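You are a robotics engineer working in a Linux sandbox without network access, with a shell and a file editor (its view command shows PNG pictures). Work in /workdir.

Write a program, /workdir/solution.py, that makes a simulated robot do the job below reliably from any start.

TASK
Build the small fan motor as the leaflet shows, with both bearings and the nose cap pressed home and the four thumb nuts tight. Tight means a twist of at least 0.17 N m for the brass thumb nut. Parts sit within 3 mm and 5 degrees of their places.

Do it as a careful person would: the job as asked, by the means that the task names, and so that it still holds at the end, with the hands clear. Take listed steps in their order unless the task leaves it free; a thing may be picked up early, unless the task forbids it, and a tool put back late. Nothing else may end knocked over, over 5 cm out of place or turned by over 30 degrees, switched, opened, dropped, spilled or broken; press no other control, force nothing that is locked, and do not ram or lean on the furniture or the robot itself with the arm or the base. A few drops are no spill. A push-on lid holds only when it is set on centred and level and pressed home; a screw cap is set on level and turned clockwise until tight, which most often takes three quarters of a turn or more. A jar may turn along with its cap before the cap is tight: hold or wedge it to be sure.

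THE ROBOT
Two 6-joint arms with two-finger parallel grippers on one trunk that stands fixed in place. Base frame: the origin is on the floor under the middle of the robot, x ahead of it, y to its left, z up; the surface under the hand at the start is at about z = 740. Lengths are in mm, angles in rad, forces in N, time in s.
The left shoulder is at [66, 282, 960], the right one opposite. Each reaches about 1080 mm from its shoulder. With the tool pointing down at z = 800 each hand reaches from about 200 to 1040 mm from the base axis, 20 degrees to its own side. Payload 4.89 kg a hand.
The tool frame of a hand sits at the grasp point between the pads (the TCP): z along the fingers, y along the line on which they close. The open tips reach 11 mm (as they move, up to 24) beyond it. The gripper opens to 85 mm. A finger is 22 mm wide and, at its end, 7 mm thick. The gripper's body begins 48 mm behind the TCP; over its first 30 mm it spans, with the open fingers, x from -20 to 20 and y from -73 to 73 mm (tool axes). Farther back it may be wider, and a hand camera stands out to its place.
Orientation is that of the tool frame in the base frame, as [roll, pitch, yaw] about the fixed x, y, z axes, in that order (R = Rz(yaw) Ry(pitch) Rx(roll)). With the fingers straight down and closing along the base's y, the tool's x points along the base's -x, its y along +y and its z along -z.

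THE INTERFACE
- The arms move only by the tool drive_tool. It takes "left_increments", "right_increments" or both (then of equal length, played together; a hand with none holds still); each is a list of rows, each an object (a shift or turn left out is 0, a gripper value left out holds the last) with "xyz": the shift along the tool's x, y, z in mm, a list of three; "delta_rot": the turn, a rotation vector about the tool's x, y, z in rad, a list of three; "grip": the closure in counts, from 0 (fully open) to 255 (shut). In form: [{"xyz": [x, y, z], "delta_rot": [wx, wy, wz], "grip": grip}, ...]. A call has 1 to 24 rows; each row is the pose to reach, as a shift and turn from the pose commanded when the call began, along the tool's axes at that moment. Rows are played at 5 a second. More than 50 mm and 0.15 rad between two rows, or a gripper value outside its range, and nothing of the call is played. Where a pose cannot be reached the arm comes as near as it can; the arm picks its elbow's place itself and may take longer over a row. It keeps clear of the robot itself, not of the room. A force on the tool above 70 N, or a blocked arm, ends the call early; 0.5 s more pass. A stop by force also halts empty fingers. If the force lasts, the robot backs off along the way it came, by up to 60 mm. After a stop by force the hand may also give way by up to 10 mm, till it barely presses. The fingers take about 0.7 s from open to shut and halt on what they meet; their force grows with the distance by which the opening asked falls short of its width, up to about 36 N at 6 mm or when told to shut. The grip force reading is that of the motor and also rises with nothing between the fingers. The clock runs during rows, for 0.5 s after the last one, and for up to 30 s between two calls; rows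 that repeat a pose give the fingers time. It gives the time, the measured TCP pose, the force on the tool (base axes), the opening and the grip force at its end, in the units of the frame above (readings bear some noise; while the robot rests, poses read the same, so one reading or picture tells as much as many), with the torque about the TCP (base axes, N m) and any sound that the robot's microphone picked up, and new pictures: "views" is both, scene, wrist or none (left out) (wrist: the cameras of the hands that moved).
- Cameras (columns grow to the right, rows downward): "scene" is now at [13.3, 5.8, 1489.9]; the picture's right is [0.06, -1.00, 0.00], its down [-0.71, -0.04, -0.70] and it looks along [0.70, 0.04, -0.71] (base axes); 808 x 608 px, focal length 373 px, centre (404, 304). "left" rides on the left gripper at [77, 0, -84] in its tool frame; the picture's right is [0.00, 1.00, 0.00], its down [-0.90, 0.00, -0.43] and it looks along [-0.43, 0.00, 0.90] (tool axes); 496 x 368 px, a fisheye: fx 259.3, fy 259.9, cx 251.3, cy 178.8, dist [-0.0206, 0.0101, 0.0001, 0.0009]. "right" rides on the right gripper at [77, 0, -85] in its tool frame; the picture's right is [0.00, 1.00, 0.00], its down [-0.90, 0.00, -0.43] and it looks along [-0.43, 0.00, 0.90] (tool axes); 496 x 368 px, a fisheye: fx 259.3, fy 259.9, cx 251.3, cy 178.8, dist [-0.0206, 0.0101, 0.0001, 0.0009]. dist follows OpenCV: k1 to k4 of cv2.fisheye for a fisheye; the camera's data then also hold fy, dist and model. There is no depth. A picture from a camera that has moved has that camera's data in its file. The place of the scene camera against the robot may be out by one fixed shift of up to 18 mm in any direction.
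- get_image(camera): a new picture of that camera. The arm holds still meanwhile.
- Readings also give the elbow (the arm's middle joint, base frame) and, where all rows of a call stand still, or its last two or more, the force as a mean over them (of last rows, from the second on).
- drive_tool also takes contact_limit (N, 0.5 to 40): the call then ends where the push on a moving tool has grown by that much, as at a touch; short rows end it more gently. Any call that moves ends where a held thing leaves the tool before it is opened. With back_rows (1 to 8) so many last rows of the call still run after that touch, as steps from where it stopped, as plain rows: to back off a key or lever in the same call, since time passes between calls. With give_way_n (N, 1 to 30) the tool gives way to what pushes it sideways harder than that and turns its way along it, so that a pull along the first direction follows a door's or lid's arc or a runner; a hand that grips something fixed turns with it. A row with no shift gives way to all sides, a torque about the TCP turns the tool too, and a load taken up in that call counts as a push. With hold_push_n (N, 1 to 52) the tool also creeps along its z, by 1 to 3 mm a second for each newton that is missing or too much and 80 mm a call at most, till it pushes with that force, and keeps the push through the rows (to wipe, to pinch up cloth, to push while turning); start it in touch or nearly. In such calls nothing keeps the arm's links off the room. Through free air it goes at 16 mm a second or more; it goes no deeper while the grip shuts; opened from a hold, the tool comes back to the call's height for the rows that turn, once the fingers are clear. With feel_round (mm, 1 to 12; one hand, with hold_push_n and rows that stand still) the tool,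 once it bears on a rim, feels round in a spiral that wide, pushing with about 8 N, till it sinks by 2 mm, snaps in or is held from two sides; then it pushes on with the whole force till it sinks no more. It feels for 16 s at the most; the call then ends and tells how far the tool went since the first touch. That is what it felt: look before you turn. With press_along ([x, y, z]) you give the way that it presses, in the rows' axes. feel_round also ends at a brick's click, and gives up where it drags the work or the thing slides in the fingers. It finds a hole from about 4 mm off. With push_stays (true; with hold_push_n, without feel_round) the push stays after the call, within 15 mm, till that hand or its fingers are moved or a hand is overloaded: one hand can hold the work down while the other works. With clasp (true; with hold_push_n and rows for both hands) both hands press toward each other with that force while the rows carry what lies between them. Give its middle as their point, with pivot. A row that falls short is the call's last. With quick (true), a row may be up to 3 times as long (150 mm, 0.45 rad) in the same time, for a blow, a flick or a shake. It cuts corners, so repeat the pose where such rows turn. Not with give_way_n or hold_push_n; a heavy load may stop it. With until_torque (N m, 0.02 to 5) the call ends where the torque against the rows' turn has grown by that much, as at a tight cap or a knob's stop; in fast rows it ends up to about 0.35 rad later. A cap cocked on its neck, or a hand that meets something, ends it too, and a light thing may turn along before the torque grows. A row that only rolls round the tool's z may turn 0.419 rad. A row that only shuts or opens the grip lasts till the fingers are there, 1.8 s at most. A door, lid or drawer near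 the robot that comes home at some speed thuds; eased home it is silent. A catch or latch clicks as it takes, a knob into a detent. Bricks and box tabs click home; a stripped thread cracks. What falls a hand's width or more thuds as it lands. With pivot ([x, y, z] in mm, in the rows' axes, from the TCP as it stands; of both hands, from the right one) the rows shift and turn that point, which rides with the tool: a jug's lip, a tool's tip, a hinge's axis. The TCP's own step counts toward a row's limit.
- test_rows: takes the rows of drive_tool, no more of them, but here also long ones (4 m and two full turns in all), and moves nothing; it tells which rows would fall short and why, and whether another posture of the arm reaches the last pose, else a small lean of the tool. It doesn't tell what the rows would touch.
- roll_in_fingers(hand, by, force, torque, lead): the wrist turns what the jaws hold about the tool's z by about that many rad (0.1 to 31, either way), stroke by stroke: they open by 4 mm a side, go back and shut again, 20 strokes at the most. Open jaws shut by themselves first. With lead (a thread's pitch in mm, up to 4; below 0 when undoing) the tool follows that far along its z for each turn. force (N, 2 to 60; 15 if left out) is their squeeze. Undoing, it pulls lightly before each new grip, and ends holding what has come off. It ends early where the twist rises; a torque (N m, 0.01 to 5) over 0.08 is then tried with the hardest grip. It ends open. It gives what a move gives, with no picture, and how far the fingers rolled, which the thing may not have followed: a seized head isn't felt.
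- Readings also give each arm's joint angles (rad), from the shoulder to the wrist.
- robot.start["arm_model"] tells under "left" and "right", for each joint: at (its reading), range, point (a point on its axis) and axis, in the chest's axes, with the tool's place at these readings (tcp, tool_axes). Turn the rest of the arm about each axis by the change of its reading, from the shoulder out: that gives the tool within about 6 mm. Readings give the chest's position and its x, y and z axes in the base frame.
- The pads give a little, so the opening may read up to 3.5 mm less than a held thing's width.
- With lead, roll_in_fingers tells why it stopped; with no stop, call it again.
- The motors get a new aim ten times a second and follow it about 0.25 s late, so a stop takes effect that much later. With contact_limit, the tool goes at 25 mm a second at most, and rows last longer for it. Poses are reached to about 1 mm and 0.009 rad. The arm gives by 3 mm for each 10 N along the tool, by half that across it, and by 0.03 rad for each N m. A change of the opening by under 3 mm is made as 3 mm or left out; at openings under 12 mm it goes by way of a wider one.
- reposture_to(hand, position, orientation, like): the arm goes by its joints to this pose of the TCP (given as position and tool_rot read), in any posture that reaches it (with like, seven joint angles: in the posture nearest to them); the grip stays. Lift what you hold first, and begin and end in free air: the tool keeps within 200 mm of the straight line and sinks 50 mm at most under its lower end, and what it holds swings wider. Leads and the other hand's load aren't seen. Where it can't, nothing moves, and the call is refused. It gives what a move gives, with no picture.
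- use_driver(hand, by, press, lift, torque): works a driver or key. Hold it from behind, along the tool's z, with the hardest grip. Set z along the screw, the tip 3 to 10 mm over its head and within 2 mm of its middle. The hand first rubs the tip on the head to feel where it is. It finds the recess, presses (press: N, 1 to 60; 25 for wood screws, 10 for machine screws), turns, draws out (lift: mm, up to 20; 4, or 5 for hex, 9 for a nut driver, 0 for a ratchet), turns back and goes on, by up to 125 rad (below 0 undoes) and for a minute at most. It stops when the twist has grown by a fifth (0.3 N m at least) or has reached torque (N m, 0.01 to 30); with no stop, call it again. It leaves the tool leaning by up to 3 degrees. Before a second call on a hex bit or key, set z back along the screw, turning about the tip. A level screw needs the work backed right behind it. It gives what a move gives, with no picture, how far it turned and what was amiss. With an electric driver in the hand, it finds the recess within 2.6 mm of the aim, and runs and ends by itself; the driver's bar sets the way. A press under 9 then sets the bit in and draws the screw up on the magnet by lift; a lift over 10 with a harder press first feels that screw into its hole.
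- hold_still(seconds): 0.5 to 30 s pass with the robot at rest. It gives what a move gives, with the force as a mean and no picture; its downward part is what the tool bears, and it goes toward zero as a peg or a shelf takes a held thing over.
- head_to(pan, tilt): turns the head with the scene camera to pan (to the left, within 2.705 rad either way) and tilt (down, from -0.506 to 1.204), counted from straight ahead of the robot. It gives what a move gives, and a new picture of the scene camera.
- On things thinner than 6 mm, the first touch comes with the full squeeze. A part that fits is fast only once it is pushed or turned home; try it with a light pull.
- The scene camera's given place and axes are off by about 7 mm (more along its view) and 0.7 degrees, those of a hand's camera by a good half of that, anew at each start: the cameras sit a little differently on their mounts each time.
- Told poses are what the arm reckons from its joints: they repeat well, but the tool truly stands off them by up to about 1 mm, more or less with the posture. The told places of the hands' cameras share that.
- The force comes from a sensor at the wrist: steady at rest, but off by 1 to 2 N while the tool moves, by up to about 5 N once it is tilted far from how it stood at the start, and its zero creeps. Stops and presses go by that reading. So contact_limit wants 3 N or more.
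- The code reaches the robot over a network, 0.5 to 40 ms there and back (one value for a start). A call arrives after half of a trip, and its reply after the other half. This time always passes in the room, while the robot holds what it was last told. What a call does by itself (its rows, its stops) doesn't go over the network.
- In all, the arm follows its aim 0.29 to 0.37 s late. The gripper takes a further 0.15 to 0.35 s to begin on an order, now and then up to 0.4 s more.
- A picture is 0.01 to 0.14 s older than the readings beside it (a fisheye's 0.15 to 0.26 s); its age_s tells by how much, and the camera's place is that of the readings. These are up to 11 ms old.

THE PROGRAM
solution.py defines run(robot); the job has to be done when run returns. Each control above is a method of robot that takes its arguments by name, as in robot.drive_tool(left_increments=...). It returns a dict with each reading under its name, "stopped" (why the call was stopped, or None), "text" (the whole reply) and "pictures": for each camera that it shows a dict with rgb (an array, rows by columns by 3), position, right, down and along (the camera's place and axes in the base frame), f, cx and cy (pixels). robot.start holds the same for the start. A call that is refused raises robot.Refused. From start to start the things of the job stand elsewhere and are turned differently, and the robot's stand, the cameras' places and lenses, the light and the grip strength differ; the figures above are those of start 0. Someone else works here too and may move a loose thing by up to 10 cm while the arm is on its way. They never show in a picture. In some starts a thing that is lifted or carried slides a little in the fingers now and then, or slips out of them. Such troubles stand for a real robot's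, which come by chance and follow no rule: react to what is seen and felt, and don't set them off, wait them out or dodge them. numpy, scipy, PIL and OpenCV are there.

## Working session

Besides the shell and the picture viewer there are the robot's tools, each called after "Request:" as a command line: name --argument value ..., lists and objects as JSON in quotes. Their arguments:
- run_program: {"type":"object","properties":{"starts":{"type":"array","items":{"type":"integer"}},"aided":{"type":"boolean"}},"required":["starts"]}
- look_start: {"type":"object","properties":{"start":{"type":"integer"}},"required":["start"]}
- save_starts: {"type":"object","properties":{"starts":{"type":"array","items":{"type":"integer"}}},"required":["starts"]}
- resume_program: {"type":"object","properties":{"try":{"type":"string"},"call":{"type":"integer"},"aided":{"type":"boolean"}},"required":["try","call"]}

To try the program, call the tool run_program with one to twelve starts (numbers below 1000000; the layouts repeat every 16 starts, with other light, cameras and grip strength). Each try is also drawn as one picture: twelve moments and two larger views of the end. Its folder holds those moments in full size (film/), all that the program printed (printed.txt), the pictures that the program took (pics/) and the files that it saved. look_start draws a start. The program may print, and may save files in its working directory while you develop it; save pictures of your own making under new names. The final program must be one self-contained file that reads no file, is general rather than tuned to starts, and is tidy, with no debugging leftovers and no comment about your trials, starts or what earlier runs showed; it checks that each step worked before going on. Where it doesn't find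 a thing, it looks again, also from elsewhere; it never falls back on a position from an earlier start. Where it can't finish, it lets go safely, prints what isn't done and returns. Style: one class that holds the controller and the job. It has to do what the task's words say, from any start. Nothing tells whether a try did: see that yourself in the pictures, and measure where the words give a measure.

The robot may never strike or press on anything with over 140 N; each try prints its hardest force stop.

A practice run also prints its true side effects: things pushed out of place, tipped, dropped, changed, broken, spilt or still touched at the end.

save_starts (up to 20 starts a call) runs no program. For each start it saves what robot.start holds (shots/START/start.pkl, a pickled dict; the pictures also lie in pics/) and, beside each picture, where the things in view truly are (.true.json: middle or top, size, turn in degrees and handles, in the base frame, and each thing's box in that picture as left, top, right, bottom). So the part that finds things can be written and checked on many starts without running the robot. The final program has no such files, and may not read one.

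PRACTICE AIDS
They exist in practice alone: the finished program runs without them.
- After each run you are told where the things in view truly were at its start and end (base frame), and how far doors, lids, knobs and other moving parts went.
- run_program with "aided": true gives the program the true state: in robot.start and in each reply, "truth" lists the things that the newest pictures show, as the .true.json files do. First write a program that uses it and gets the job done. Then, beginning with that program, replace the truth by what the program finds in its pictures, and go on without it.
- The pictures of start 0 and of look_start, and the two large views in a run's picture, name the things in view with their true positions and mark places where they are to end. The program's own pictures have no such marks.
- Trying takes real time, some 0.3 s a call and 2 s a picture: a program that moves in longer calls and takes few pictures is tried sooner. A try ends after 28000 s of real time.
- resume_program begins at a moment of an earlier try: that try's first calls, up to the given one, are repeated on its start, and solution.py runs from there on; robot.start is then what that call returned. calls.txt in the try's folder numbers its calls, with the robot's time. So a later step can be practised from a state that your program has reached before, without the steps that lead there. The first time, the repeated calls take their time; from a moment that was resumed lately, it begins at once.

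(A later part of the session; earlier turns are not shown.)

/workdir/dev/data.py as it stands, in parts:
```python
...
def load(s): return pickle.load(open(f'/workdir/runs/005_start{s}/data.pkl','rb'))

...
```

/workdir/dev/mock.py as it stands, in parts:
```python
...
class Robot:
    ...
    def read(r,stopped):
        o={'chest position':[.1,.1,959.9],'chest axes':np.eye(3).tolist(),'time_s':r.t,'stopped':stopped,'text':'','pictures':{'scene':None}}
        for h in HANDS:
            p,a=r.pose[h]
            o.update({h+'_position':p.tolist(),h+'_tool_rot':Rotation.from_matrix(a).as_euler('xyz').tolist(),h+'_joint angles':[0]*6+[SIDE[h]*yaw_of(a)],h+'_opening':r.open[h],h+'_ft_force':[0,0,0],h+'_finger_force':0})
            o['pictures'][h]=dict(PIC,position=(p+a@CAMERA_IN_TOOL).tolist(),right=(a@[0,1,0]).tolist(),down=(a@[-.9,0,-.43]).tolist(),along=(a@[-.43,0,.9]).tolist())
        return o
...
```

```bash
cd /workdir; cmp solution.py dev/solution_020.py && echo same; cat > solution.py <<'E'
def run(robot):
    print(robot.start.get("stopped"))
    print(robot.start.get("text", "")[:1200])
E
```

```text
same
```

Request:
resume_program --try "020_start95" --call 320

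```text
start 95: the program ran to its end; ended at 1023 s after 0 calls; force stops 1, the hardest at 70 N; side effects: fm bearing0 is still touched; picture: runs/021_start95/film.png
truly, at the start (base frame, mm): short spacer middle [621.0, 306.0, 751.0], turned -115.0 degrees; long spacer middle [749.0, -376.0, 766.0], turned -139.0 degrees; short spacer middle [756.0, 266.0, 763.0], turned 139.0 degrees; long spacer middle [584.0, -383.0, 754.0], turned 46.0 degrees; short spacer middle [632.0, 247.0, 763.0], turned -4.0 degrees; long spacer middle [701.0, -528.0, 754.0], turned 96.0 degrees; short spacer middle [811.0, 187.0, 763.0], turned -44.0 degrees; long spacer middle [766.0, -527.0, 754.0], turned -116.0 degrees; wound stator middle [626.0, -171.0, 770.0], turned 125.0 degrees; cage rotor middle [717.0, 17.0, 815.0], turned -86.0 degrees; motor front plate middle [670.0, -280.0, 761.0], turned -90.0 degrees; shaft collar middle [878.0, 268.0, 759.0], turned 42.0 degrees; blue fan middle [820.0, -289.0, 763.0], turned -90.0 degrees; sealed bearing middle [899.0, 11.0, 756.0], turned -51.0 degrees; sealed bearing middle [799.0, 255.0, 756.0], turned 128.0 degrees; brass thumb nut middle [637.0, -426.0, 764.0], turned -60.0 degrees
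truly, at the end (base frame, mm): short spacer middle [729.0, -89.0, 775.0], turned -63.0 degrees; long spacer middle [791.0, -88.0, 816.0], turned -124.0 degrees; short spacer middle [791.0, -150.0, 775.0], turned -169.0 degrees; long spacer middle [791.0, -150.0, 816.0], turned 31.0 degrees; short spacer middle [729.0, -151.0, 775.0], turned -9.0 degrees; long spacer middle [729.0, -150.0, 816.0], turned 111.0 degrees; short spacer middle [791.0, -89.0, 775.0], turned 3.0 degrees; long spacer middle [729.0, -89.0, 816.0], turned -129.0 degrees; wound stator middle [760.0, -120.0, 794.0], turned 90.0 degrees; cage rotor middle [760.0, -119.0, 833.0], turned -85.0 degrees; motor front plate middle [761.0, -119.0, 839.0], turned -180.0 degrees; shaft collar middle [878.0, 268.0, 759.0], turned 42.0 degrees; blue fan middle [820.0, -289.0, 763.0], turned -90.0 degrees; sealed bearing middle [761.0, -119.0, 846.0], turned -47.0 degrees; sealed bearing middle [760.0, -120.0, 774.0], turned 130.0 degrees; brass thumb nut middle [637.0, -426.0, 764.0], turned -60.0 degrees
stopped in row 8 (right hand): the force on the tool passed its limit at 70 N (the readings are from after the stop); the commanded pose is now the measured one
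time_s: 1023.1
left_position: [498.0, 469.1, 990.9]
left_tool_rot: [3.14, 0.002, 3.141]
left_ft_force: [-0.7, 0.1, -0.4]
left_mean force: [-0.43, -0.32, -0.74]
left_moment: [-0.02, -0.15, 0.02]
left_opening: 85.2
left_finger_force: 0.0
left_joint angles: [-0.421, -0.099, 0.0, 2.065, 1.967, 1.571, -0.421]
left_elbow: [24.0, 396.1, 1383.2]
right_position: [761.0, -118.9, 874.6]
right_tool_rot: [-3.14, 0.002, -3.142]
right_ft_force: [-2.1, -0.7, 5.0]
right_mean force: [-6.28, -1.92, 33.03]
right_moment: [-0.07, 0.1, 0.03]
right_opening: 14.3
right_finger_force: 0.1
right_joint angles: [0.23, 0.752, 0.0, 1.222, 1.974, 1.573, 0.229]
right_elbow: [340.8, -347.2, 1270.0]
right joints allow a turn about the tool's z of: [2.793, -3.142]
chest position: [-0.3, 0.1, 960.1]
chest axes: [[1.0, 0.0, 0.0002], [0.0, 1.0, 0.0], [-0.0002, 0.0, 1.0]]
head pan, tilt: [-0.112, 0.791]
heard: snap
stops so far: 1, the hardest at 70 N
stopped in row 8 (right hand): the force on the tool passed its limit at 70 N (the readings are from after the stop); the commanded pose is now the measured one
```

```bash
cd /workdir; cp solution.py dev/probe.py; cp dev/solution_020.py solution.py
```

```text
(no output)
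```

```bash
cd /workdir; cmp solution.py dev/solution_020.py && echo restored; python3 - <<'E'
import glob,json,numpy as np,cv2
EV={89:[344,620,636,650],90:[65,102,142,350,424],91:[126],92:[634],94:[53,289,660],97:[101,502,537],98:[327],99:[88,244,633]}
ims=[]
for s,ns in EV.items():
    d=f'runs/020_start{s}'
    fs=sorted(glob.glob(d+'/pics/*t.json'),key=lambda f:int(f.split('/')[-1].split('_')[0])); N=[int(f.split('/')[-1].split('_')[0]) for f in fs]
    def tcp(f):
        p=json.load(open(f)); R=np.array([p['right'],p['down'],p['along']]).T; A=R@np.linalg.inv(np.array([[0,1,0],[-.9,0,-.43],[-.43,0,.9]]).T)
        return (np.array(p['position'])-A@[77,0,-84.5]).round()
    for n in ns:
        i=N.index(n); c=np.mean([json.load(open(f))['position'][:2] for f in fs[i:i+4]],0)+[80,0]
        print(s,n,'search at',c.round(),'before:',*[(N[k],tcp(fs[k]).tolist()) for k in (i-3,i-2,i-1)],'after',(N[i+4],tcp(fs[i+4]).tolist()))
        im=cv2.resize(cv2.imread(fs[i-1][:-4]+'png')[40:330,70:430],(300,242),interpolation=cv2.INTER_AREA); cv2.putText(im,f'{s}:{N[i-1]}',(5,18),0,0.6,(0,255,255),2); ims.append(im)
while len(ims)%6: ims.append(0*ims[0])
cv2.imwrite('/tmp/p.png',np.vstack([np.hstack(ims[i:i+6]) for i in range(0,len(ims),6)]))
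E
```

```text
restored
89 344 search at [667. -83.] before: (333, [682.0, -234.0, 835.0]) (335, [682.0, -234.0, 835.0]) (336, [682.0, -234.0, 811.0]) after (349, [668.0, -102.0, 836.0])
89 620 search at [ 749. -151.] before: (608, [724.0, -419.0, 827.0]) (610, [724.0, -419.0, 826.0]) (611, [725.0, -419.0, 808.0]) after (625, [746.0, -155.0, 838.0])
89 636 search at [795. -93.] before: (627, [745.0, -154.0, 838.0]) (628, [746.0, -154.0, 819.0]) (633, [795.0, -93.0, 910.0]) after (640, [727.0, -99.0, 856.0])
89 650 search at [ 776. -109.] before: (640, [727.0, -99.0, 856.0]) (642, [776.0, -109.0, 839.0]) (643, [777.0, -109.0, 820.0]) after (655, [726.0, -97.0, 857.0])
90 65 search at [650. 107.] before: (51, [703.0, 275.0, 829.0]) (52, [703.0, 289.0, 810.0]) (62, [650.0, 108.0, 809.0]) after (70, [666.0, 125.0, 832.0])
90 102 search at [795. 180.] before: (97, [711.0, -120.0, 893.0]) (98, [823.0, 180.0, 839.0]) (101, [823.0, 181.0, 839.0]) after (107, [723.0, 182.0, 838.0])
90 142 search at [742. -14.] before: (131, [750.0, 243.0, 838.0]) (132, [750.0, 243.0, 816.0]) (139, [742.0, -14.0, 877.0]) after (146, [743.0, 1.0, 838.0])
90 350 search at [ 590. -128.] before: (338, [572.0, -289.0, 835.0]) (341, [572.0, -288.0, 836.0]) (342, [571.0, -288.0, 811.0]) after (354, [589.0, -120.0, 836.0])
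90 424 search at [ 694. -439.] before: (412, [813.0, -463.0, 839.0]) (414, [813.0, -464.0, 838.0]) (415, [813.0, -464.0, 819.0]) after (428, [713.0, -444.0, 839.0])
91 126 search at [490. 418.] before: (121, [490.0, 418.0, 838.0]) (124, [490.0, 417.0, 838.0]) (125, [490.0, 417.0, 816.0]) after (131, [553.0, 374.0, 838.0])
92 634 search at [712. 395.] before: (628, [840.0, -3.0, 936.0]) (631, [711.0, 395.0, 834.0]) (633, [711.0, 395.0, 834.0]) after (638, [775.0, 382.0, 834.0])
94 53 search at [821. 462.] before: (47, [822.0, 462.0, 819.0]) (50, [822.0, 462.0, 820.0]) (52, [822.0, 462.0, 796.0]) after (58, [903.0, 479.0, 820.0])
94 289 search at [708.  38.] before: (277, [671.0, -392.0, 828.0]) (278, [671.0, -393.0, 808.0]) (286, [709.0, 38.0, 823.0]) after (296, [702.0, 17.0, 842.0])
94 660 search at [814. -99.] before: (649, [884.0, -136.0, 837.0]) (651, [884.0, -135.0, 837.0]) (652, [884.0, -135.0, 819.0]) after (664, [814.0, -117.0, 837.0])
97 101 search at [745. 312.] before: (95, [755.0, 313.0, 839.0]) (98, [756.0, 312.0, 839.0]) (99, [755.0, 312.0, 817.0]) after (105, [535.0, 314.0, 838.0])
97 502 search at [746. -94.] before: (490, [767.0, -93.0, 839.0]) (492, [757.0, -109.0, 837.0]) (494, [768.0, -93.0, 820.0]) after (508, [699.0, -454.0, 827.0])
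97 537 search at [ 575. -218.] before: (527, [576.0, -231.0, 837.0]) (528, [576.0, -232.0, 837.0]) (529, [575.0, -218.0, 815.0]) after (542, [774.0, -70.0, 835.0])
98 327 search at [ 721. -342.] before: (321, [710.0, -20.0, 937.0]) (324, [722.0, -341.0, 839.0]) (326, [721.0, -341.0, 839.0]) after (333, [652.0, -304.0, 839.0])
99 88 search at [692. 359.] before: (75, [711.0, 401.0, 837.0]) (78, [713.0, 401.0, 838.0]) (79, [713.0, 400.0, 816.0]) after (95, [805.0, 355.0, 838.0])
99 244 search at [ 499. -234.] before: (233, [507.0, -247.0, 840.0]) (235, [507.0, -248.0, 841.0]) (236, [506.0, -248.0, 822.0]) after (249, [505.0, -243.0, 840.0])
99 633 search at [745. 452.] before: (622, [781.0, 436.0, 824.0]) (623, [780.0, 435.0, 823.0]) (624, [779.0, 452.0, 799.0]) after (638, [785.0, 438.0, 824.0])
```

View /tmp/p.png

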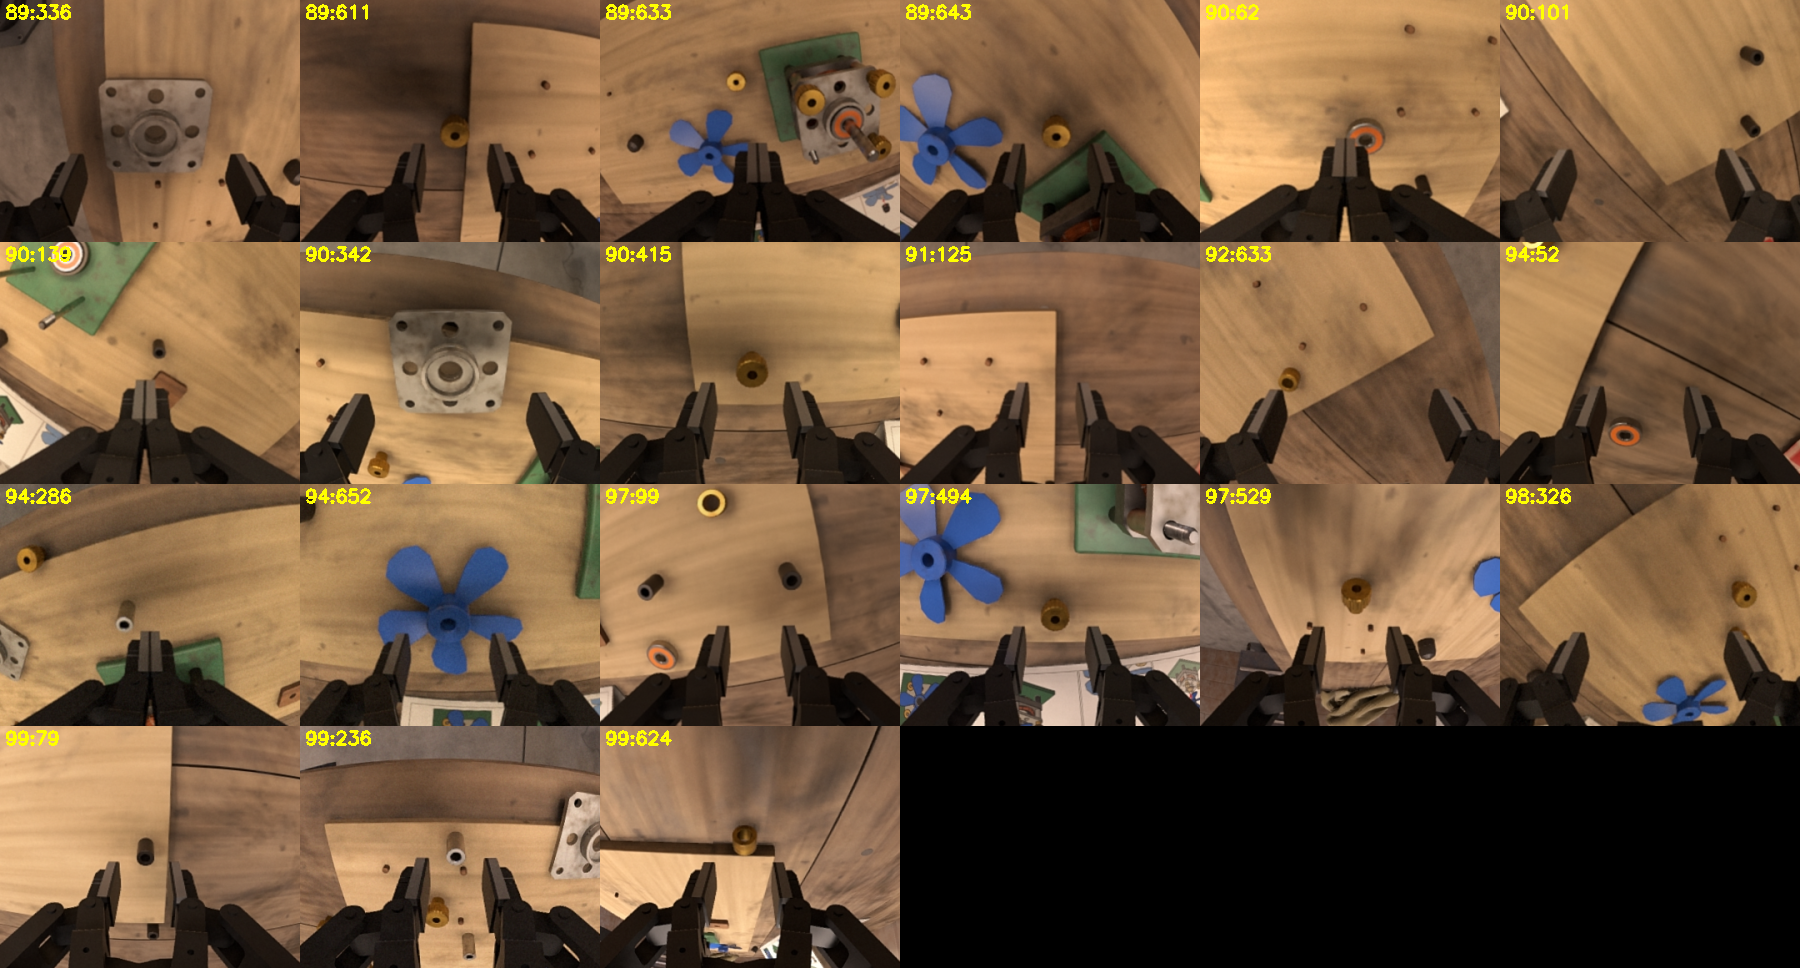

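```bash
cd /workdir; cmp solution.py runs/020_start99/solution.py && echo "identical to the file that was tried"; python3 -c "import ast;ast.parse(open('solution.py').read())" && wc -l solution.py; grep -n "^import\|^from\|^class\|print(\|open(\|truth" solution.py
```

```text
identical to the file that was tried
1719 solution.py
2:import itertools
3:from collections import Counter
4:from functools import cached_property
5:from types import SimpleNamespace
7:import cv2
8:import numpy as np
9:from scipy.linalg import block_diag
10:from scipy.ndimage import maximum_filter
11:from scipy.sparse.csgraph import dijkstra
12:from scipy.spatial import cKDTree
13:from scipy.spatial.transform import Rotation
180:class Shape:
877:class Setback(Exception):
881:class Slip(Setback):
885:class DeadEnd(Exception):
889:class MotorBuilder:
1715:        print("Not done: " + "; ".join(self.flaws) if self.flaws else "The motor is built.")
```

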